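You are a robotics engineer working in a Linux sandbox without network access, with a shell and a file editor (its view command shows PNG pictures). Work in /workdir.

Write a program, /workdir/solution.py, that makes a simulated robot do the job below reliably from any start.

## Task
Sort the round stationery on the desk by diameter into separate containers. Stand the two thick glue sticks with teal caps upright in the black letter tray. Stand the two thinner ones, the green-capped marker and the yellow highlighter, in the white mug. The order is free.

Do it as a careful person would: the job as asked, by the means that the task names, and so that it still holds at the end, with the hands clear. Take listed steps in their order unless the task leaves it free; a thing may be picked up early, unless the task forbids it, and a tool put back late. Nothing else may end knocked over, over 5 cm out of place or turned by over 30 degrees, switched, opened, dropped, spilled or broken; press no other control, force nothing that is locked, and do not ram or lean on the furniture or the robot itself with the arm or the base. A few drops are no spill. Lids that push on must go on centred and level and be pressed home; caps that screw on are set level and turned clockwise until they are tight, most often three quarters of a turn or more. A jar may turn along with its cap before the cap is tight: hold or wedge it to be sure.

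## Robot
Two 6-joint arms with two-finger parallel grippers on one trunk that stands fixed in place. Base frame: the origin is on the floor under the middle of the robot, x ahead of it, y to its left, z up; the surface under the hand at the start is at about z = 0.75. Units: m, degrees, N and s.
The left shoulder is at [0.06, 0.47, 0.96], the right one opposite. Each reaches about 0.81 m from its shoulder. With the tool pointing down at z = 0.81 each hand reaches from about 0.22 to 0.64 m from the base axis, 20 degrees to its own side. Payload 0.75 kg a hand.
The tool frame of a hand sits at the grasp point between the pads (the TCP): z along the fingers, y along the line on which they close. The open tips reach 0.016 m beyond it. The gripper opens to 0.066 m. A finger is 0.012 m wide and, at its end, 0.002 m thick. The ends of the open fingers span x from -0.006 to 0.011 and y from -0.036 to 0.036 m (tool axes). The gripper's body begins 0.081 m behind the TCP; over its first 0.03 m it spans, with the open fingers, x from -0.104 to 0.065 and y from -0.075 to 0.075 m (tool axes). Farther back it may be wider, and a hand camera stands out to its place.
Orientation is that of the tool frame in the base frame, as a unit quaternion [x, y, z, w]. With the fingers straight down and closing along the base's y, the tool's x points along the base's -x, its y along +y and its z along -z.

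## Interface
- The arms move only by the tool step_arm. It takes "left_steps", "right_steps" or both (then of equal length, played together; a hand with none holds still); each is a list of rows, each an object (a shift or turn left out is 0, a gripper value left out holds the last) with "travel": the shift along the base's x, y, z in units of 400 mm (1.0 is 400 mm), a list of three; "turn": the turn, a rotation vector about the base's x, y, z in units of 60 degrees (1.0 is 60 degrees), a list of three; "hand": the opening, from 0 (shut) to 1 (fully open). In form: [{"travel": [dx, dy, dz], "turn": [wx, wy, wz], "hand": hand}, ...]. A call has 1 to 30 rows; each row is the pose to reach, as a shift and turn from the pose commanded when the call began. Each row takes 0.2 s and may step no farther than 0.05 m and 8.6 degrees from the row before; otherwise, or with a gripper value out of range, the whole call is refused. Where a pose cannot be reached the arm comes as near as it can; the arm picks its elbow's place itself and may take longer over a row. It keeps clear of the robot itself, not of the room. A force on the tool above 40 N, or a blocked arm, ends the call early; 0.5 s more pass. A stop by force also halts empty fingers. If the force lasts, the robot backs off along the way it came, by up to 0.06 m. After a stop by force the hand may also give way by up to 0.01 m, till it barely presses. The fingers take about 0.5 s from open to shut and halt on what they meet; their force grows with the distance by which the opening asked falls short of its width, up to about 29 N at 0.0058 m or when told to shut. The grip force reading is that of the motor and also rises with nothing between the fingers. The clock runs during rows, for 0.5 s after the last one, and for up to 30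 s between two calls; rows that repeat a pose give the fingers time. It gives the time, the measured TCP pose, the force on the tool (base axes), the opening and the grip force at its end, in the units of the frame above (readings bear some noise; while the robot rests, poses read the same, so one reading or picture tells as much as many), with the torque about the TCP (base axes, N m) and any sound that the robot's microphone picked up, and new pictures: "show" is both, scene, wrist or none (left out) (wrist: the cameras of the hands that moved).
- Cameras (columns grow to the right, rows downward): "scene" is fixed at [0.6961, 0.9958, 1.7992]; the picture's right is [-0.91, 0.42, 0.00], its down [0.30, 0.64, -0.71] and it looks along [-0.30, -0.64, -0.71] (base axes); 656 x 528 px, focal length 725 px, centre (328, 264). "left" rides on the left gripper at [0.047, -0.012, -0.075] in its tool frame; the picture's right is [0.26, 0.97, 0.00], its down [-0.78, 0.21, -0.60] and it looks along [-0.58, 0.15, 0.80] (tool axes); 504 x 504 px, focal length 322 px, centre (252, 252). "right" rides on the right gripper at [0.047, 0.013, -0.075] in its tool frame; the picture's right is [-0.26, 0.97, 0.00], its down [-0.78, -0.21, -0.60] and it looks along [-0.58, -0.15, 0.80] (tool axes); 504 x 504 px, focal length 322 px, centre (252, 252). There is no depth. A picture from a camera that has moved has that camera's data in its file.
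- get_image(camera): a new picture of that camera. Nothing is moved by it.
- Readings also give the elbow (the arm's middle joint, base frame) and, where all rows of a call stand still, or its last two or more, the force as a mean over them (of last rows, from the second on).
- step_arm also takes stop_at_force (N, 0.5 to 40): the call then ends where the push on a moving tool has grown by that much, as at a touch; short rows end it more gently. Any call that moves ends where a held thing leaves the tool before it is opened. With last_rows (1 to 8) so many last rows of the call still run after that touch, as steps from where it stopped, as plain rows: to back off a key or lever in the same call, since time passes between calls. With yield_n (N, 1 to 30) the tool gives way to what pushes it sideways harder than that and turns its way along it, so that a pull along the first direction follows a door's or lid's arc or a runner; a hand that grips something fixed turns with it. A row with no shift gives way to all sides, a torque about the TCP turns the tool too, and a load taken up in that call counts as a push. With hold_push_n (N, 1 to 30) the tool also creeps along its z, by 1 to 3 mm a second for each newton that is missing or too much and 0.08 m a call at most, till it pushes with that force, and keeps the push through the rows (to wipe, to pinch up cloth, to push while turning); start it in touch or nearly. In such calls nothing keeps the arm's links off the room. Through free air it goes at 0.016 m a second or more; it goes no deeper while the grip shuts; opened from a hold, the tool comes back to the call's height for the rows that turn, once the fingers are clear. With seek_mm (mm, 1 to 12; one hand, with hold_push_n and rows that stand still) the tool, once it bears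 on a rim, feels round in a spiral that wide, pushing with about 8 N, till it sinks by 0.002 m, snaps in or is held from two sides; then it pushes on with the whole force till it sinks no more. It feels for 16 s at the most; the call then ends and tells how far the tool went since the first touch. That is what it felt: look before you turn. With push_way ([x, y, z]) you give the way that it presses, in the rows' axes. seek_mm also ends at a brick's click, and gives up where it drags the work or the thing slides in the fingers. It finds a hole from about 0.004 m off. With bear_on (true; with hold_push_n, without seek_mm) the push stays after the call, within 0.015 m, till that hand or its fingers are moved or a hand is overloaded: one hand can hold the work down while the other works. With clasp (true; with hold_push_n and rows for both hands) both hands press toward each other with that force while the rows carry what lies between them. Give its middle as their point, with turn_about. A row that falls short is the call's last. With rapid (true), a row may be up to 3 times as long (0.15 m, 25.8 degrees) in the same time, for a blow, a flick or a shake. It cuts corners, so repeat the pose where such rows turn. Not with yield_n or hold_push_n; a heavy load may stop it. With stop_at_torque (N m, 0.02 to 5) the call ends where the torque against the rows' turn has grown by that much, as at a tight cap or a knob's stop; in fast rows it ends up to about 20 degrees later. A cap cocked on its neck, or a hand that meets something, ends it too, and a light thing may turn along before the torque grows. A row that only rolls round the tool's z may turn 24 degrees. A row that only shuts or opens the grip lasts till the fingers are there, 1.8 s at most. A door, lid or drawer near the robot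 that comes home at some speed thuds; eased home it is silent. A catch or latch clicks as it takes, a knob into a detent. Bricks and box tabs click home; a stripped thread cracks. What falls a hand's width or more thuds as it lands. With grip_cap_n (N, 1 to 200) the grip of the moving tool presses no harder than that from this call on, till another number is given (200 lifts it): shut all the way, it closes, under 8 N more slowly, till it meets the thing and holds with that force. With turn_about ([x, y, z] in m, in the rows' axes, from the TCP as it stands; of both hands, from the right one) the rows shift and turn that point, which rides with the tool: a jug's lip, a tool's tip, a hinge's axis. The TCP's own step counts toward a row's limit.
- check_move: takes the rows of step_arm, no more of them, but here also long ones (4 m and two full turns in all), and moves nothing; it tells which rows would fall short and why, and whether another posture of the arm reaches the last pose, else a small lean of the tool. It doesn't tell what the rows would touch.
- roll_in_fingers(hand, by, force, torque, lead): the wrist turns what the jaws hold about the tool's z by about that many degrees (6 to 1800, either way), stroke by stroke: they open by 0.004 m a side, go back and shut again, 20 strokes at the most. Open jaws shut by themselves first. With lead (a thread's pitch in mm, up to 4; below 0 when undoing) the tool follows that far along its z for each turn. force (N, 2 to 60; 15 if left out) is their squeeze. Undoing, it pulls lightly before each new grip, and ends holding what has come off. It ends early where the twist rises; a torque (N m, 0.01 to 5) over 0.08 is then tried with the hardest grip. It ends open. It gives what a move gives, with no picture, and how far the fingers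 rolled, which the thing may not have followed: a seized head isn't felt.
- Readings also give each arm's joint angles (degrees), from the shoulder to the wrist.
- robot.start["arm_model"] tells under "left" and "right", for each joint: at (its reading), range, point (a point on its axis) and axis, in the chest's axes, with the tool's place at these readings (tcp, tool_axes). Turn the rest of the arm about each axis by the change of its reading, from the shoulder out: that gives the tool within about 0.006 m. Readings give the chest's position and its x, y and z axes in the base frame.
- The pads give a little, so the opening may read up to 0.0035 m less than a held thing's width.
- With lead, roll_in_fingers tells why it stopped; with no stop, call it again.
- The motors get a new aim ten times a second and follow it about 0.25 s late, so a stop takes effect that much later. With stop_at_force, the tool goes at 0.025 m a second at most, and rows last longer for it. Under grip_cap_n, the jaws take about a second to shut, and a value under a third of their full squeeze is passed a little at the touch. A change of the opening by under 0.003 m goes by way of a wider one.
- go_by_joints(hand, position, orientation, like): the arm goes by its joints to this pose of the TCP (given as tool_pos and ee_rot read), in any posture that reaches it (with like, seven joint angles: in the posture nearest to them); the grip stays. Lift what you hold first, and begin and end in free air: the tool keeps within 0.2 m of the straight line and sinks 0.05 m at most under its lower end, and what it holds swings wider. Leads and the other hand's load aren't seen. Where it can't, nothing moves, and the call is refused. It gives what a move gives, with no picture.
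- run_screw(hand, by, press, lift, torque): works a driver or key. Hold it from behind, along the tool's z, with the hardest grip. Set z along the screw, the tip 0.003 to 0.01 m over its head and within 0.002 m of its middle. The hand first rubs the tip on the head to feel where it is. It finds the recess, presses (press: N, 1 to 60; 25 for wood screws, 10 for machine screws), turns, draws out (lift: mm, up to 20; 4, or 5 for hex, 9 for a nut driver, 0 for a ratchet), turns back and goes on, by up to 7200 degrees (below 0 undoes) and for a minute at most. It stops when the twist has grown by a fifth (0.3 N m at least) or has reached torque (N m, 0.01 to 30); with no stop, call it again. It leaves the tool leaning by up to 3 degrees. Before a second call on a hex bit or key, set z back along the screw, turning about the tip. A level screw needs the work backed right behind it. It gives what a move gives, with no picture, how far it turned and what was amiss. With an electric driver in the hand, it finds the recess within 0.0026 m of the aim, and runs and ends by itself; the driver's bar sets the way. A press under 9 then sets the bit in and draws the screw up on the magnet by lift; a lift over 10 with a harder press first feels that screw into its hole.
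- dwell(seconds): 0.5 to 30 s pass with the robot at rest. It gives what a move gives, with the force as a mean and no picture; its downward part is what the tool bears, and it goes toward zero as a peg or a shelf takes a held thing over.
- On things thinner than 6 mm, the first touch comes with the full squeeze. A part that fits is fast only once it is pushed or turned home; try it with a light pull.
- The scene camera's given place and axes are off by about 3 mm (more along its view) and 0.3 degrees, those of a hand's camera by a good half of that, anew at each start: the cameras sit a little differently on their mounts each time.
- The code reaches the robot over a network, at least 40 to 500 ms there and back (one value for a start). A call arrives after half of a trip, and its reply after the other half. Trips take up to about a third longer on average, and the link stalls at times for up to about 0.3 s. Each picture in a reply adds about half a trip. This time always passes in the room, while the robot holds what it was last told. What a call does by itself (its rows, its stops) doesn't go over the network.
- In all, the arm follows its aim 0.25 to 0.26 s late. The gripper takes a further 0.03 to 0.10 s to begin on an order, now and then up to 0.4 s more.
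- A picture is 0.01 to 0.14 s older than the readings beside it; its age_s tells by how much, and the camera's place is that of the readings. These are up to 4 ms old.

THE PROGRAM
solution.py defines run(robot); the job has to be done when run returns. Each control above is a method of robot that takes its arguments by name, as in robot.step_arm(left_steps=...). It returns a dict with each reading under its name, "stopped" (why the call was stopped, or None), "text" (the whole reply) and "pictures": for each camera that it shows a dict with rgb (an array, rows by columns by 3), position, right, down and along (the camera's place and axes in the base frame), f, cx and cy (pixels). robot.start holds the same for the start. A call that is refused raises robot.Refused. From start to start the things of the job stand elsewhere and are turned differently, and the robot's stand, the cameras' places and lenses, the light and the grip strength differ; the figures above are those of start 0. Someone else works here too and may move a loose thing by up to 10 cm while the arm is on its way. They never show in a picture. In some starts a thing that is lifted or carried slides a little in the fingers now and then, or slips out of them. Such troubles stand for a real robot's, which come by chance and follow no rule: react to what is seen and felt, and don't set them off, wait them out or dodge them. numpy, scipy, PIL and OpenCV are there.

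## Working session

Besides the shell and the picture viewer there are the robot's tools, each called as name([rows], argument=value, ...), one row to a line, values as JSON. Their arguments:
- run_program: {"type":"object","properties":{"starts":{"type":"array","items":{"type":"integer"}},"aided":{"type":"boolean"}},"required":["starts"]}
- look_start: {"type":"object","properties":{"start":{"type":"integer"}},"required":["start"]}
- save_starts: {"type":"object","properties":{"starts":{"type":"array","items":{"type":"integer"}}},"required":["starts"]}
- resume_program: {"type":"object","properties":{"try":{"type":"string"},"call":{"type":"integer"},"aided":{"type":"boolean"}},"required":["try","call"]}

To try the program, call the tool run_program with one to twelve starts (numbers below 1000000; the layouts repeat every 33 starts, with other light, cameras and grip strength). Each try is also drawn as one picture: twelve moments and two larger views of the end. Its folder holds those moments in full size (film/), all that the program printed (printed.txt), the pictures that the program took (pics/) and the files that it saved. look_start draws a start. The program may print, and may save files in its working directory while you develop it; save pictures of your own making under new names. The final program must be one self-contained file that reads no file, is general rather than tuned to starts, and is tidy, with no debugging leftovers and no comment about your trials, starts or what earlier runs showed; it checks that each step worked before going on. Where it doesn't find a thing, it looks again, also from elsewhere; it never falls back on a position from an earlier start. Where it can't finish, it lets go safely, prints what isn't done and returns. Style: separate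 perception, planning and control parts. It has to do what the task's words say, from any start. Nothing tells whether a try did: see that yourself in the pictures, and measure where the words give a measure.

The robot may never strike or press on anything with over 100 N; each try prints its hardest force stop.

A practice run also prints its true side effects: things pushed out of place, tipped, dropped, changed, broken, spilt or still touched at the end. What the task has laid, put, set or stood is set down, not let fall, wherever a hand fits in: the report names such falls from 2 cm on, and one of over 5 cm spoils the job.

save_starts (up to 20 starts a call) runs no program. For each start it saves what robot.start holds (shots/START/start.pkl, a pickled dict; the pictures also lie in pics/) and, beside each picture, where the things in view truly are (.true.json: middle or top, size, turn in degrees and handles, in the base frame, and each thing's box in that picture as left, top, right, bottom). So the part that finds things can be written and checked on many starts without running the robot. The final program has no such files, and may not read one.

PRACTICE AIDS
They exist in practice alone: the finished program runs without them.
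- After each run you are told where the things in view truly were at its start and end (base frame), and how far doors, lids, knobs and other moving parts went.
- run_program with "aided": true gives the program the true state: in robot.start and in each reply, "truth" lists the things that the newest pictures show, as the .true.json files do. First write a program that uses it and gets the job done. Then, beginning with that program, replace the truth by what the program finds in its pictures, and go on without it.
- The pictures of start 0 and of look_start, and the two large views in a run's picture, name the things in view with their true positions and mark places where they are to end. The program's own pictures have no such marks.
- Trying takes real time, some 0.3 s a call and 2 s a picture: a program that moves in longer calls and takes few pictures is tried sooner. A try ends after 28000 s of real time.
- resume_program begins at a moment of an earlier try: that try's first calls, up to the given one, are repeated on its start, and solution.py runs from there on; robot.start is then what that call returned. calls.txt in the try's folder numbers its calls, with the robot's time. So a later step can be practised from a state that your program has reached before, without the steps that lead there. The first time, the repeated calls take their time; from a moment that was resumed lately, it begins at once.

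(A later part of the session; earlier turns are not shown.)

View /workdir/dev/a.png

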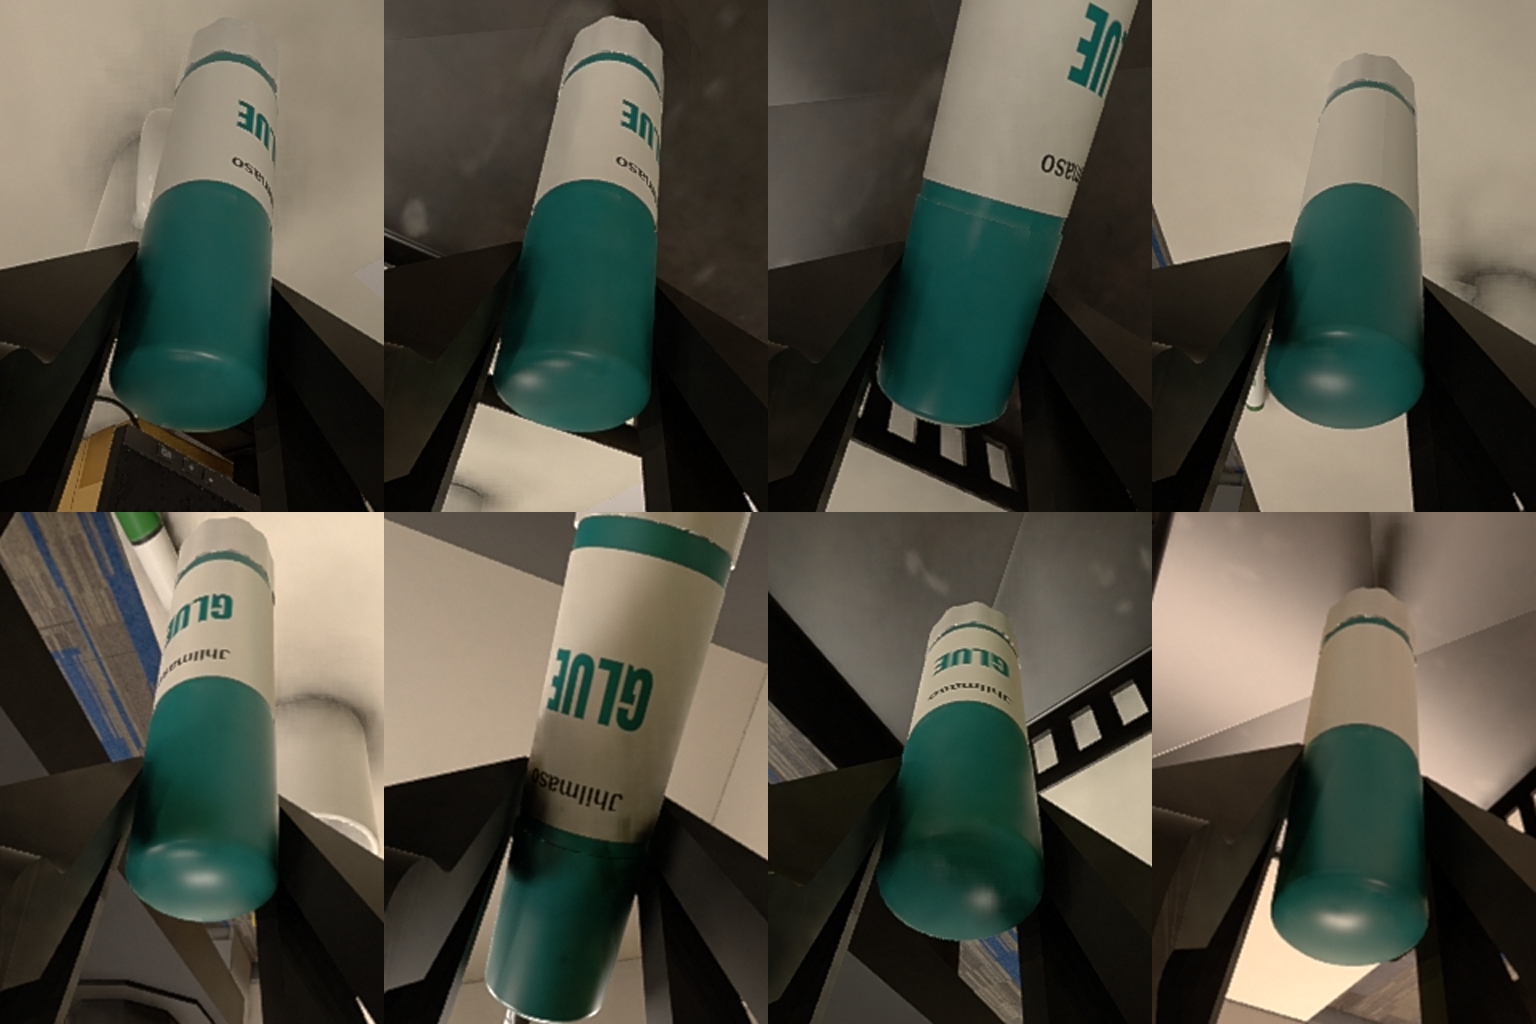

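```bash
cd /workdir; ls; wc -l src/*; cat mk.sh; cat src/0_head.py src/1_geometry.py src/2_shapes.py
```

```text
__pycache__
dev
mk.sh
old
pics
runs
shots
solution.py
src
start0
   20 src/0_head.py
  152 src/1_geometry.py
  185 src/2_shapes.py
  266 src/3_pictures.py
  356 src/4_world.py
  323 src/5_planning.py
  118 src/6_control.py
  223 src/7_job.py
 1643 total
cd /workdir; cat src/*.py > solution.py; [ "$1" = final ] || cat dev/hook.py >> solution.py; python3 -m py_compile solution.py && wc -l solution.py
"""Sorts round stationery: the glue sticks into the letter tray, the two pens into the mug."""

from dataclasses import dataclass

import cv2
import numpy as np
from numpy.linalg import inv, norm
from scipy.sparse.csgraph import dijkstra
from scipy.spatial.transform import Rotation

DESK = 0.75
UP = np.array([0.0, 0.0, 1.0])
DEG = np.pi / 180
MM = 0.001
FULL_OPENING = 0.066
SIDES = "left", "right"


def other(side):
    return SIDES[side == "left"]


# ---------------------------------------------------------------- geometry

def turn(axis, angle):
    """Rotation matrices about the x (0), y (1) or z (2) axis."""
    angle = np.asarray(angle, float)
    i, j = ((1, 2), (2, 0), (0, 1))[axis]
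    R = np.zeros(angle.shape + (3, 3))
    R[..., axis, axis] = 1
    R[..., i, i] = R[..., j, j] = np.cos(angle)
    R[..., j, i] = np.sin(angle)
    R[..., i, j] = -np.sin(angle)
    return R


def pose(R=np.eye(3), p=(0, 0, 0)):
    R, p = np.asarray(R, float), np.asarray(p, float)
    T = np.zeros(np.broadcast_shapes(R.shape[:-2], p.shape[:-1]) + (4, 4))
    T[..., :3, :3], T[..., :3, 3], T[..., 3, 3] = R, p, 1
    return T


def shifted(T, by):
    return pose(T[..., :3, :3], T[..., :3, 3] + by)


def twisted(T, twist):
    """T turned about its own origin by twist[:3] and shifted by twist[3:]."""
    return pose(Rotation.from_rotvec(twist[:3]).as_matrix() @ T[:3, :3], T[:3, 3] + twist[3:])


def twist_between(A, B):
    return np.r_[Rotation.from_matrix(B[:3, :3] @ A[:3, :3].T).as_rotvec(), B[:3, 3] - A[:3, 3]]


def carry(T, points):
    return points @ np.swapaxes(T[..., :3, :3], -1, -2) + T[..., None, :3, 3]


def unit(v):
    return v / np.maximum(norm(v, axis=-1, keepdims=True), 1e-12)


def heading(angle):
    angle = np.asarray(angle, float)
    return np.stack([np.cos(angle), np.sin(angle), np.zeros_like(angle)], -1)


def lying(yaw):
    """Orientation whose z axis is level and points along yaw."""
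    return turn(2, yaw) @ turn(1, np.pi / 2)


def box_distance(points, low, high):
    out = np.maximum(np.asarray(low) - points, points - np.asarray(high))
    return norm(np.maximum(out, 0), axis=-1) + np.minimum(out.max(-1), 0)


def tube_distance(points, inner, outer, low, high):
    radial = np.hypot(points[..., 0], points[..., 1])
    return box_distance(np.stack([radial, points[..., 2]], -1), (inner, low), (outer, high))


class Chain:
    """Kinematics of one arm, and its outline as a set of balls."""

    LIMITS = np.radians([[-175, 175], [-104, 70], [2, 178], [-175, 175], [-105, 126], [-175, 175]])
    UPPER_ARM = np.array([0.05955, 0, 0.3])
    FOREARM, HAND = 0.3, 0.2
    # In mm, tool axes: a finger's (x values, y beyond the pad, z, radius), the body's (x, y, z, radius).
    FINGER = [((0, 5), 1.5, 13.5, 2.5), ((-4, 6), 5, 0, 5.5), ((-9, 8), 9, -15, 8),
              ((-13, 10), 13, -32, 11), ((-19, 0, 19), 15, -52, 12), ((-9, 9), 15, -68, 13)]
    BODY = [(k * (18 - abs(y) / 7), y, -90, 16) for y in (-61, -42, -22, 22, 42, 61) for k in (1, -1)] + [
        (-5, 0, -118, 38), (-80, 11, -112, 28), (-80, -11, -112, 28), (-52, 0, -122, 18),
        (53, 13, -81, 16), (32, 10, -86, 12), (0, 0, -160, 36), (0, 0, -200, 40)]

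    def __init__(self, side, model, chest):
        self.side = side
        self.sign = 1 if side == "right" else -1
        self.shoulder = np.add(chest, model["point"][1])

    def frames(self, q):
        """Poses of the six joints' frames, and of the tool."""
        q = np.asarray(q, float)
        R, p, out = np.eye(3), self.shoulder, []
        reach = {1: self.UPPER_ARM, 2: (0, 0, self.FOREARM), 5: (0, 0, self.HAND)}
        for j, axis in enumerate((2, 1, 1, 2, 1, 2)):
            R = R @ turn(axis, q[..., j] * (self.sign if axis == 2 else 1))
            out.append(pose(R, p))
            p = p + R @ reach.get(j, (0, 0, 0))
        return out + [pose(R, p)]

    def tool(self, q):
        return self.frames(q)[-1]

    def jacobian(self, q):
        """The tool's twist for a unit turn of each joint (6 x 6)."""
        *joints, tool = self.frames(q)
        axes = [F[:3, k] * (self.sign if k == 2 else 1) for F, k in zip(joints, (2, 1, 1, 2, 1, 2))]
        return np.array([np.r_[a, np.cross(a, tool[:3, 3] - F[:3, 3])] for a, F in zip(axes, joints)]).T

    def gravity(self, q):
        """Torque (N m) that each joint needs to bear the arm's weight."""
        frames = self.frames(q)
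        masses = [(1, 0.79, self.UPPER_ARM / 2), (2, 0.73, (0, 0, 0.21)), (5, 0.72, (-0.012, 0, 0.1))]
        torque = np.zeros(6)
        for link, mass, middle in masses:
            at = carry(frames[link], np.array([middle], float))[0]
            for j, k in enumerate((2, 1, 1, 2, 1, 2)[:link + 1]):
                axis = frames[j][:3, k] * (self.sign if k == 2 else 1)
                torque[j] += 9.81 * mass * np.cross(axis, at - frames[j][:3, 3])[2]
        return torque

    def postures(self, T, margin=0.08):
        """Both wrist solutions for the tool poses T, and which of them the arm can take."""
        R = T[..., :3, :3]
        wrist = T[..., :3, 3] - self.HAND * R[..., 2] - self.shoulder
        waist = np.arctan2(wrist[..., 1], wrist[..., 0])
        out, upper = np.hypot(wrist[..., 0], wrist[..., 1]), norm(self.UPPER_ARM)
        offset = np.arctan2(self.UPPER_ARM[0], self.UPPER_ARM[2])
        cosine = (out ** 2 + wrist[..., 2] ** 2 - upper ** 2 - self.FOREARM ** 2) / (2 * upper * self.FOREARM)
        bend = np.arccos(np.clip(cosine, -1, 1))
        lean = np.arctan2(out, wrist[..., 2]) - np.arctan2(
            self.FOREARM * np.sin(bend), upper + self.FOREARM * np.cos(bend))
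        M = np.swapaxes(turn(2, waist) @ turn(1, lean + bend), -1, -2) @ R
        q = np.stack([np.stack([
            self.sign * waist, lean - offset, bend + offset,
            self.sign * np.arctan2(f * M[..., 1, 2], f * M[..., 0, 2]),
            f * np.arccos(np.clip(M[..., 2, 2], -1, 1)),
            self.sign * np.arctan2(f * M[..., 2, 1], -f * M[..., 2, 0])], -1) for f in (1, -1)], -2)
        inside = (q > self.LIMITS[:, 0] + margin) & (q < self.LIMITS[:, 1] - margin)
        return q, inside.all(-1) & (abs(cosine) < 1 - margin)[..., None]

    def hand_balls(self, opening):
        """Middles (tool frame) and radii of the balls that cover the hand; the fingers come first."""
        fingers = [(x, k * (opening * 500 + y), z, r) for xs, y, z, r in self.FINGER for x in xs for k in (1, -1)]
        body = [(x, y * self.sign, z, r) for x, y, z, r in self.BODY]
        balls = np.array(fingers + body) / 1000
        return balls[:, :3], balls[:, 3]

    def link_balls(self, q):
        """Middles and radii of the balls that cover the forearm and the upper arm."""
        frames = self.frames(q)
        elbow, wrist = frames[2][..., None, :3, 3], frames[4][..., None, :3, 3]
        part = np.linspace(0, 1, 7)[1:, None]
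        middles = np.concatenate([wrist + part * (elbow - wrist), elbow + part[:4] * (self.shoulder - elbow)], -2)
        return middles, np.full(10, 0.038)

    def balls(self, q, opening):
        (hand, hand_radii), (links, link_radii) = self.hand_balls(opening), self.link_balls(q)
        return np.concatenate([carry(self.tool(q), hand), links], -2), np.r_[hand_radii, link_radii]


# ---------------------------------------------------------------- perception: the things' shapes
#
# Each shape gives its distance field (for occlusion and for planning) and its outline as seen from an eye.
# An outline is one row per mark: place (3), tangent (3), outward direction (3), bulge, ridge width.
# A mark of width 0 is a step down in the shape's colour channel, one of width EITHER a step up or down,
# any other is a ridge of that width.
# Each shape also tells: the channel in which it shows and its contrast there, how far its true outline may lie
# from the model's (slack), what share of its marks show in a clear view (clean), whether it is round about its z,
# and how far above its origin a camera should aim (focus).

EITHER = -1.0


def marks(place, tangent, outward, bulge=0.0, width=0.0):
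    rows = np.zeros((len(place), 11))
    rows[:, :3], rows[:, 3:6], rows[:, 6:9], rows[:, 9], rows[:, 10] = place, tangent, outward, bulge, width
    return rows


def line_marks(a, b, outward, spacing, width=0.0):
    a, b = np.asarray(a, float), np.asarray(b, float)
    count = max(int(norm(b - a) / spacing), 2)
    return marks(a + ((np.arange(count) + 0.5) / count)[:, None] * (b - a), unit(b - a), outward, 0, width)


def ring_marks(radius, z, angles, outward=None, bulge=0.0, width=0.0):
    radial = heading(angles)
    return marks(radius * radial + z * UP, np.cross(UP, radial), radial if outward is None else outward, bulge, width)


def box_outline(low, high, eye, spacing, inset=0.0):
    """The edges of a box that part a face turned toward the eye from one turned away."""
    corners, rows = np.array([low, high], float), []
    for k in range(3):
        i, j = (k + 1) % 3, (k + 2) % 3
        for a, b in ((0, 0), (0, 1), (1, 0), (1, 1)):
            if ((eye[i] > corners[a, i]) == bool(a)) != ((eye[j] > corners[b, j]) == bool(b)):
                ends, outward = corners.copy(), np.zeros(3)
                ends[:, i], ends[:, j] = corners[a, i], corners[b, j]
                ends[:, k] += inset, -inset
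                outward[[i, j]] = 2 * a - 1, 2 * b - 1
                if ends[1, k] > ends[0, k]:
                    rows.append(line_marks(ends[0], ends[1], outward, spacing))
    return np.vstack(rows) if rows else np.zeros((0, 11))


@dataclass
class Rod:
    """A pen or glue stick: origin in its middle, z toward its cap."""
    length: float
    radius: float
    channel: str
    contrast: float
    bands: tuple            # coloured stretches from the foot: (from, to, radius)
    rounding: float         # of the cap's edge
    stripes: tuple = ()     # thin coloured rings that show only from near by: (at, width)
    slack, clean, is_round, focus = 0.4 * MM, 0.86, True, 0.02

    def distance(self, points):
        return tube_distance(points, -1, self.radius, -self.length / 2, self.length / 2)

    def outline(self, eye):
        facing, off_axis, rows = np.arctan2(eye[1], eye[0]), np.hypot(eye[0], eye[1]), []
        spread = np.arccos(min(self.radius / max(off_axis, 1e-9), 1))
        near = facing + np.linspace(-0.7, 0.7, 7) * spread
        far = facing + np.pi + np.linspace(-0.7, 0.7, 7) * (np.pi - spread)
        for start, end, radius in self.bands:
            low, high = start - self.length / 2, end - self.length / 2
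            top = end >= self.length
            for side in heading([facing - spread, facing + spread]):
                rows.append(line_marks(radius * side + (low + MM) * UP,
                                       radius * side + (high - MM - top * self.rounding) * UP, side, 4 * MM))
            for z, way, is_end, bulge in ((low, -1, start <= 0, 0), (high, 1, top, top * self.rounding)):
                face_seen = is_end and (eye[2] - z) * way > 0
                rows.append(ring_marks(radius - bulge, z - bulge, far if face_seen else near,
                                       None if face_seen else way * UP, bulge))
        if off_axis > 4.5 * (eye @ eye):
            rows += [ring_marks(self.radius, at - self.length / 2, near, UP, 0, width) for at, width in self.stripes]
        return np.vstack(rows)

    def rests(self):
        """The ways it can rest on a level surface."""
        standing = [pose(p=self.length / 2 * UP)] if self.stripes else []
        return standing + [pose(lying(yaw), self.radius * UP) for yaw in np.arange(0, 360, 10) * DEG]

    def balls(self):
        """Middles and radii of balls that fill it from end to end."""
        z = np.linspace(-1, 1, 12) * (self.length / 2 - self.radius)
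        return z[:, None] * UP, np.full(12, self.radius)


class Mug:
    """Origin in the middle of its foot. The handle may be at any of the yaws that pictures have not ruled out."""
    channel, contrast, slack, clean, is_round, focus = "light", 0.06, 0.4 * MM, 0.75, True, 0.09
    radius, inner, height, floor = 0.0395, 0.035, 0.0955, 0.010
    YAWS = np.arange(0, 360, 5) * DEG
    HANDLE = np.array([(47, 81), (52, 82), (57, 81), (61, 79), (65, 76), (68, 71), (71, 65), (72, 58), (72, 52),
                       (71, 46), (69, 40), (66, 35), (62, 30), (58, 25), (54, 22), (50, 19), (46, 17)]) * MM

    def __init__(self):
        self.weigh_handle(np.zeros(len(self.YAWS)))

    def weigh_handle(self, evidence):
        self.evidence = evidence
        possible = self.YAWS[evidence > evidence.max() - 8]
        self.to_handle = np.arccos(np.cos(self.YAWS[:, None] - possible).max(1))

    def distance(self, points):
        radial, yaw = np.hypot(points[..., 0], points[..., 1]), np.arctan2(points[..., 1], points[..., 0])
        aside = np.interp(yaw, self.YAWS, self.to_handle, period=2 * np.pi)
        beside = np.stack([radial * np.cos(aside), radial * np.sin(aside), points[..., 2]], -1)
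        return np.min([tube_distance(points, self.inner, self.radius, 0, self.height),
                       tube_distance(points, -1, self.radius, 0, self.floor),
                       box_distance(beside, (0.05, 0, 0.025), (0.068, 0, 0.077)) - 0.010], 0)

    def outline(self, eye):
        return ring_marks(0.038, 0.0952, np.arange(0, 360, 7.5) * DEG, width=0.0035)

    def rests(self):
        return [pose()]

    def leans(self, rod):
        """Poses of a rod that stands in the mug and leans on its rim."""
        poses = []
        for yaw in np.arange(0, 360, 15) * DEG:
            for foot in np.array([-1, -0.3, 0.4]) * (self.inner - rod.radius):
                lean = np.arctan2(self.inner - rod.radius - foot, self.height - self.floor)
                R = turn(2, yaw) @ turn(1, lean)
                middle = foot * heading(yaw) + (self.floor + rod.radius * np.sin(lean)) * UP + R[:, 2] * rod.length / 2
                poses += [pose(R, middle), pose(R @ turn(1, np.pi), middle)]
        return poses


class Tray:
    """Origin under the middle of its floor; the long sides run along y, and the front at -y is open."""
    channel, contrast, slack, clean, is_round, focus = "dark", 0.4, 4 * MM, 0.75, False, 0.03
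    half, height, floor, gap = np.array([0.1245, 0.1695]), 0.065, 0.004, 0.095

    def distance(self, points):
        rim = box_distance(points[..., :2], -self.half, self.half)
        return box_distance(np.stack([rim, points[..., 2]], -1), (-0.004, 0), (0.003, self.height))

    def outline(self, eye):
        rows = []
        for outward in heading(np.array([0, 90, 180, 270]) * DEG):
            along, top = np.cross(UP, outward), (self.height - MM) * UP
            out, aside = abs(outward[:2]) @ self.half, (abs(along[:2]) @ self.half - 0.01) * along
            rim, foot, is_near = (out + 0.0015) * outward, (out - 0.002) * outward, eye @ outward > out
            if outward[1] > -0.5:
                edges = [(rim + top - aside, rim + top + aside, is_near)]
            else:
                edges = [(foot + k * self.gap * along + 0.012 * UP, rim + k * self.gap * along + top, True) for k in (1, -1)]
                edges += [(rim + k * self.gap * along + top, rim + k * aside + top, True) for k in (1, -1)]
                edges += [] if is_near else [(foot - self.gap * along + 0.005 * UP, foot + self.gap * along + 0.005 * UP, True)]
            edges += [(foot - aside, foot + aside, False)] if is_near else []
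            rows += [line_marks(a, b, outward + UP * (not is_near), 0.01, EITHER * either) for a, b, either in edges]
        return np.vstack(rows)

    def rests(self):
        return [pose(turn(2, yaw)) for yaw in np.arange(0, 360, 6) * DEG]


class Monitor:
    """Origin on the desk under the screen's near edge; x runs along the screen, y is the way it faces."""
    channel, contrast, slack, clean, is_round, focus = "dark", 0.4, 4 * MM, 0.6, False, 0.15
    panel = (0.003, -0.015, 0.109), (0.53, -0.002, 0.403)
    behind = [((0.10, -0.10, 0), (0.42, 0, 0.40)), ((0.13, -0.15, 0), (0.42, 0.11, 0.04)),
              ((0.13, -0.42, 0), (0.75, -0.10, 0.55))]

    def distance(self, points):
        return np.min([box_distance(points, *box) for box in [self.panel] + self.behind], 0)

    def outline(self, eye):
        rows = box_outline(*self.panel, eye, 0.01, 0.004)
        return rows[rows[:, 0] < 0.2]

    def rests(self):
        return [pose(turn(2, yaw)) for yaw in np.arange(-12, 13, 4) * DEG]


GLUE_STICK = Rod(0.097, 0.012, "teal", 0.15, ((0.0598, 0.097, 0.0117),), 0.0022, ((0.018, 0.003),))
MARKER = Rod(0.135, 0.009, "green", 0.12, ((0.0, 0.0071, 0.0079), (0.0885, 0.135, 0.0083)), 0.0033)
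HIGHLIGHTER = Rod(0.122, 0.0083, "yellow", 0.25, ((0.0086, 0.0769, 0.0076), (0.0804, 0.122, 0.0081)), 0.003)
```

```bash
cd /workdir; cat src/3_pictures.py
```

```text
# ---------------------------------------------------------------- perception: pictures

def told_pose(data):
    axes = np.array([data["right"], data["down"], data["along"]]).T
    return pose(Rotation.from_matrix(axes).as_matrix(), data["position"])


class Picture:
    """One picture, split into the colour channels in which the things stand out."""

    FINGER = np.array([(x, y, z) for xs, ys, z in [((-4, 9), (-2, 4), 18), ((-26, 24), (1, 25), -32),
                                                   ((-33, 34), (1, 28), -50), ((-25, 25), (1, 28), -70)]
                       for x in xs for y in ys]) * MM

    def __init__(self, camera, data):
        self.camera = camera
        self.T = self.told = told_pose(data)
        self.f, self.centre = data["f"], np.array([data["cx"], data["cy"]]) - 0.5
        rgb = cv2.GaussianBlur(np.asarray(data["rgb"], np.float32), (0, 0), 0.7)
        self.size = np.array(rgb.shape[1::-1])
        r, g, b = np.moveaxis(rgb / self.white(rgb), -1, 0)
        light = (r + g + b) / 3
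        self.channels = {
            "light": np.minimum(np.minimum(r, g), b),
            "dark": -np.log(light + 0.2),
            "teal": np.maximum(np.minimum(g, b) - r - 0.6 * abs(g - b), 0),
            "green": np.maximum(g - np.maximum(r, b) - 0.6 * abs(r - b), 0),
            "yellow": np.maximum(np.minimum(r, g) - b - abs(r - 1.1 * g), 0)}
        self.black = np.maximum(np.maximum(r, g), b) < 0.33
        self.usable = np.ones(light.shape, np.float32)
        self.blurred = {}

    @staticmethod
    def white(rgb):
        """The desk's colour: the median of the bright pixels that have little colour."""
        pixels = rgb[::4, ::4].reshape(-1, 3)
        plain = pixels[pixels.min(1) >= 0.6 * pixels.max(1)]
        level = plain.sum(1)
        return np.maximum(np.median(plain[level >= 0.65 * np.percentile(level, 97)], 0), 1).astype(np.float32)

    def project(self, points):
        """Pixels and depths of points in the base frame."""
        local = (points - self.T[:3, 3]) @ self.T[:3, :3]
        return self.f * local[..., :2] / np.maximum(local[..., 2:], 5 * MM) + self.centre, local[..., 2]

    def rays(self, pixels):
        flat = (np.asarray(pixels, float) - self.centre) / self.f
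        return np.concatenate([flat, np.ones_like(flat[..., :1])], -1) @ self.T[:3, :3].T

    def blank_robot(self, balls, fingers=None):
        """Marks as unusable the black pixels where the arms (balls) or this hand's fingers (tool, opening) are."""
        mask = np.zeros(self.usable.shape, np.uint8)
        for middles, radii in balls:
            pixels, depths = self.project(middles)
            for pixel, depth, radius in zip(pixels, depths, radii):
                if depth > 0.06:
                    cv2.circle(mask, tuple(int(v) for v in pixel), int(self.f * (radius + 0.02) / depth), 1, -1)
        if fingers is not None:
            tool, opening = fingers
            for way in (1, -1):
                corners = (self.FINGER + (0, opening / 2, 0)) * (1, way, 1)
                local = carry(inv(self.told) @ tool, corners)
                pixels = self.f * local[:, :2] / np.maximum(local[:, 2:], 3 * MM) + self.centre
                cv2.fillConvexPoly(mask, cv2.convexHull(pixels.astype(np.int32)), 1)
            mask = cv2.dilate(mask, np.ones((9, 9), np.uint8))
        self.usable = 1 - cv2.dilate(mask & self.black, np.ones((5, 5), np.uint8)).astype(np.float32)

    @staticmethod
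    def read(image, pixels, outside=None):
        flat = pixels.reshape(-1, pixels.shape[-2], 2).astype(np.float32)
        border = cv2.BORDER_REPLICATE if outside is None else cv2.BORDER_CONSTANT
        parts = [cv2.remap(image, flat[k:k + 30000], None, cv2.INTER_LINEAR, borderMode=border, borderValue=outside or 0)
                 for k in range(0, len(flat), 30000)]
        return np.concatenate(parts).reshape(pixels.shape[:-1])

    def response(self, shape, pixels, normals, widths, blur=0):
        """How strongly marks show at these pixels (1 is a clear mark), and whether they are in view."""
        if (shape.channel, blur) not in self.blurred:
            plain = self.channels[shape.channel]
            self.blurred[shape.channel, blur] = cv2.GaussianBlur(plain, (0, 0), blur) if blur else plain
        image = self.blurred[shape.channel, blur]
        step = normals * np.hypot(np.maximum(widths, 1.5), 1.5 * blur)[..., None]
        inner, outer = self.read(image, pixels - step), self.read(image, pixels + step)
        strength = np.where(widths < 0, abs(inner - outer), inner - outer)
        if np.any(widths > 0):
            strength = np.where(widths > 0, self.read(image, pixels) - (inner + outer) / 2, strength)
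        return strength / shape.contrast, self.read(self.usable, pixels, outside=0) > 0.99


class Outline:
    """A shape's marks at one pose, as they fall into one picture."""

    def __init__(self, picture, shape, T, hidden=None):
        self.picture, self.shape = picture, shape
        eye = picture.T[:3, 3]
        rows = shape.outline((eye - T[:3, 3]) @ T[:3, :3])
        places = carry(T, rows[:, :3])
        pixels, depths = picture.project(places)
        tangents, outwards = (picture.project(places + 1e-4 * rows[:, k:k + 3] @ T[:3, :3].T)[0] - pixels for k in (3, 6))
        normals = unit(tangents[:, ::-1] * (1, -1))
        normals *= np.where(np.sum(normals * outwards, 1, keepdims=True) < 0, -1, 1)
        self.count = len(rows)
        keep = (depths > 0.03) & np.all(abs(pixels - picture.centre) < 0.5 * picture.size + 80, 1)
        if hidden is not None and keep.any():
            keep[keep] = ~hidden(places[keep], eye)
        self.places, self.normals, self.depths = places[keep], normals[keep], depths[keep]
        self.scale = picture.f / self.depths
        self.bulge = self.normals * (rows[keep, 9] * self.scale)[:, None]
        self.pixels, self.widths = pixels[keep] + self.bulge, rows[keep, 10] * self.scale

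    def motion(self, pivot):
        """The marks' pixel shift for a unit twist of the shape about pivot (marks x 2 x 6)."""
        R, flat = self.picture.T[:3, :3], (self.pixels - self.picture.centre) / self.picture.f
        slope = (R.T[:2] - flat[:, :, None] * R[:, 2]) * self.scale[:, None, None]
        return np.concatenate([np.cross((self.places - pivot)[:, None], slope), slope], -1)

    def score(self, pixels, blur):
        """Summed evidence for each set of mark positions; a mark in view that does not show counts against it."""
        strength, seen = self.picture.response(self.shape, pixels, self.normals, self.widths, blur)
        return np.sum(seen * (np.tanh(strength * (1 + 0.3 * blur)) - 0.15), -1)

    def measure(self, reach):
        """For each mark: the offset along its normal at which it shows best, whether it shows, whether it is in view."""
        if not len(self.pixels):
            return np.zeros(0), np.zeros(0, bool), np.zeros(0, bool)
        offsets = np.arange(-reach - 0.5, reach + 0.75, 0.5)
        strength, seen = self.picture.response(
            self.shape, self.pixels + offsets[:, None, None] * self.normals, self.normals, self.widths)
        before, at, after = strength[:-2], strength[1:-1], strength[2:]
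        peaks = np.where((at >= before) & (at > after) & seen[1:-1], at, 0)
        best = np.argmax(np.minimum(peaks, 2) * (1 - 0.5 * (offsets[1:-1, None] / reach) ** 2), 0), np.arange(len(self.pixels))
        curve = np.minimum(before[best] - 2 * at[best] + after[best], -1e-9)
        fine = np.clip(0.5 * (before[best] - after[best]) / curve, -0.5, 0.5)
        return offsets[1:-1][best[0]] + 0.5 * fine, peaks[best] > 0.35, seen[len(offsets) // 2]


def best_twist(outlines, pivot, covariance, rng):
    """The common twist about pivot, drawn from covariance, at which the outlines show best."""
    motions = [outline.motion(pivot) for outline in outlines]
    every = np.concatenate(motions)
    spread = np.sqrt(np.mean(np.einsum("nij,jk,nik->n", every, covariance, every)))
    root = np.linalg.cholesky(covariance + 1e-12 * np.eye(6))
    draws, width = np.zeros((1, 6)), 1.2
    while width * spread > 1.0:
        blur = int(np.clip(width * spread / 5, 0, 6))
        count = 1500 if len(draws) == 1 and spread > 8 else 400
        draws = np.vstack([draws, draws[np.arange(count) % len(draws)] + width * rng.normal(size=(count, 6))])
        scores = -0.25 * np.sum(draws ** 2, 1)
        for outline, motion in zip(outlines, motions):
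            shifts = (draws @ root.T @ motion.reshape(-1, 6).T).reshape(len(draws), -1, 2)
            scores += outline.score(outline.pixels + shifts, blur)
        draws, width = draws[np.argsort(-scores)[:16]], 0.45 * width
    return root @ draws[0]


class Match:
    """A shape fitted to a picture, starting from the pose T whose uncertainty is covariance."""

    def __init__(self, picture, shape, T, covariance, hidden, rng):
        self.picture, self.T = picture, T
        self.shown = self.missed = self.share = 0
        outline = Outline(picture, shape, T, hidden)
        if len(outline.pixels) < 8:
            return
        twist = best_twist([outline], T[:3, 3], covariance, rng)
        stiffness = inv(covariance + 1e-12 * np.eye(6))
        for reach in (5, 3, 2):
            self.T = twisted(T, twist)
            outline = Outline(picture, shape, self.T, hidden)
            offsets, found, seen = outline.measure(reach)
            if found.sum() < 6:
                self.missed = int(seen.sum())
                return
            slopes = np.einsum("ni,nij->nj", outline.normals, outline.motion(self.T[:3, 3]))
            noise, step = np.hypot(0.6, shape.slack * outline.scale), np.zeros(6)
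            for limit in (3 * reach, 2 * reach, 4):
                weights = found * np.clip(1 - ((offsets - slopes @ step) / (limit * noise)) ** 2, 0, 1) ** 2 / noise ** 2
                weights *= min(1, 15 / found.sum())
                step = np.linalg.solve(stiffness + slopes.T * weights @ slopes,
                                       slopes.T @ (weights * offsets) - stiffness @ twist)
            twist = twist + step
        good = found & (abs(offsets - slopes @ step) < 2 * noise)
        self.local = carry(inv(self.T), outline.places[good])
        self.normals, self.weights = outline.normals[good], weights[good]
        self.pixels = (outline.pixels - outline.bulge + offsets[:, None] * outline.normals)[good]
        self.T = twisted(T, twist)
        self.shown, self.missed = int(good.sum()), int((seen & ~good).sum())
        self.share = self.shown / outline.count

    @property
    def quality(self):
        return self.shown / max(self.shown + self.missed, 1)

    def equations(self, T, pivot):
        """Weighted slopes (for a twist about pivot) and misses of the marks, were the shape at T."""
        places, picture = carry(T, self.local), self.picture
        pixels, depths = picture.project(places)
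        R, flat = picture.T[:3, :3], (pixels - picture.centre) / picture.f
        slope = (self.normals @ R.T[:2] - np.sum(self.normals * flat, 1)[:, None] * R[:, 2]) * (picture.f / depths)[:, None]
        root = np.sqrt(self.weights)
        return (np.hstack([np.cross(places - pivot, slope), slope]) * root[:, None],
                np.sum(self.normals * (self.pixels - pixels), 1) * root)


def occlusion(distance):
    """Turns a distance field into a test of which points it hides from an eye."""
    def hidden(points, eye):
        ways, lengths = unit(eye - points), norm(eye - points, axis=1)
        gone, hit = np.full(len(points), 2 * MM), np.zeros(len(points), bool)
        active = np.arange(len(points))
        for _ in range(30):
            gap = distance(points[active] + gone[active, None] * ways[active])
            hit[active] = gap < 0.7 * MM
            gone[active] += np.maximum(gap, 2 * MM)
            active = active[~hit[active] & (gone[active] < lengths[active])]
            if not len(active):
                break
        return hit
    return hidden


def handle_evidence(picture, mug, T, hidden):
    """For each yaw: how well a handle there fits the picture. Smooth pixels speak against it."""
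    eye, radial = picture.T[:3, 3], heading(mug.YAWS)[:, None]
    places = T[:3, 3] + radial * mug.HANDLE[:, :1] + UP * mug.HANDLE[:, 1:]
    tangents = unit(np.gradient(places, axis=1))
    across, sideways = unit(np.cross(tangents, places - eye)), np.cross(UP, radial)
    half = np.hypot(0.0065 * np.sum(across * sideways, -1), 0.0043 * np.sum(across * np.cross(tangents, sideways), -1))
    pixels, depths = picture.project(places)
    seen = (depths > 0.05) & (picture.read(picture.usable, pixels, outside=0) > 0.99)
    seen[seen] = ~hidden(places[seen], eye)
    edges = []
    for way in (1, -1):
        side = picture.project(places + way * half[..., None] * across)[0]
        normals = unit(side - pixels)
        levels = picture.read(picture.channels["light"], side + np.arange(-2, 3)[:, None, None, None] * normals)
        edges.append(abs(levels[2:] - levels[:-2]).max(0))
    return np.sum(seen * (np.tanh(np.sqrt(edges[0] * edges[1]) / 0.04) - 0.5), 1)


def colour_spots(picture, shape):
    """The middle and the area (pixels) of each patch that has this rod's colour."""
    mask = (picture.channels[shape.channel] > 0.55 * shape.contrast).astype(np.uint8)
    _, _, stats, middles = cv2.connectedComponentsWithStats(mask)
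    return [(middle, area) for middle, area in zip(middles[1:], stats[1:, cv2.CC_STAT_AREA]) if area >= 15]


def sweep(picture, shape, anchors, half, step, count):
    """The few poses that show best when each anchor pose is shifted over a level grid."""
    steps = np.arange(-half, half + step / 2, step)
    shifts = np.stack(np.meshgrid(steps, steps, [0.0]), -1).reshape(-1, 3)
    found = []
    for T in anchors:
        outline = Outline(picture, shape, T)
        if len(outline.pixels) >= 8:
            pixels = picture.project(outline.places + shifts[:, None])[0] + outline.bulge
            scores = outline.score(pixels, int(np.clip(0.35 * step * np.median(outline.scale), 0, 6)))
            found.append((scores.max() / outline.count, shifted(T, shifts[scores.argmax()])))
    best = []
    for score, T in sorted(found, key=lambda entry: -entry[0]):
        if score > 0.05 and len(best) < count and all(
                norm(T[:3, 3] - B[:3, 3]) > 0.01 + 4 * step or np.sum(T[:3, :3] * B[:3, :3]) < 2.8 for B in best):
            best.append(T)
    return best
```

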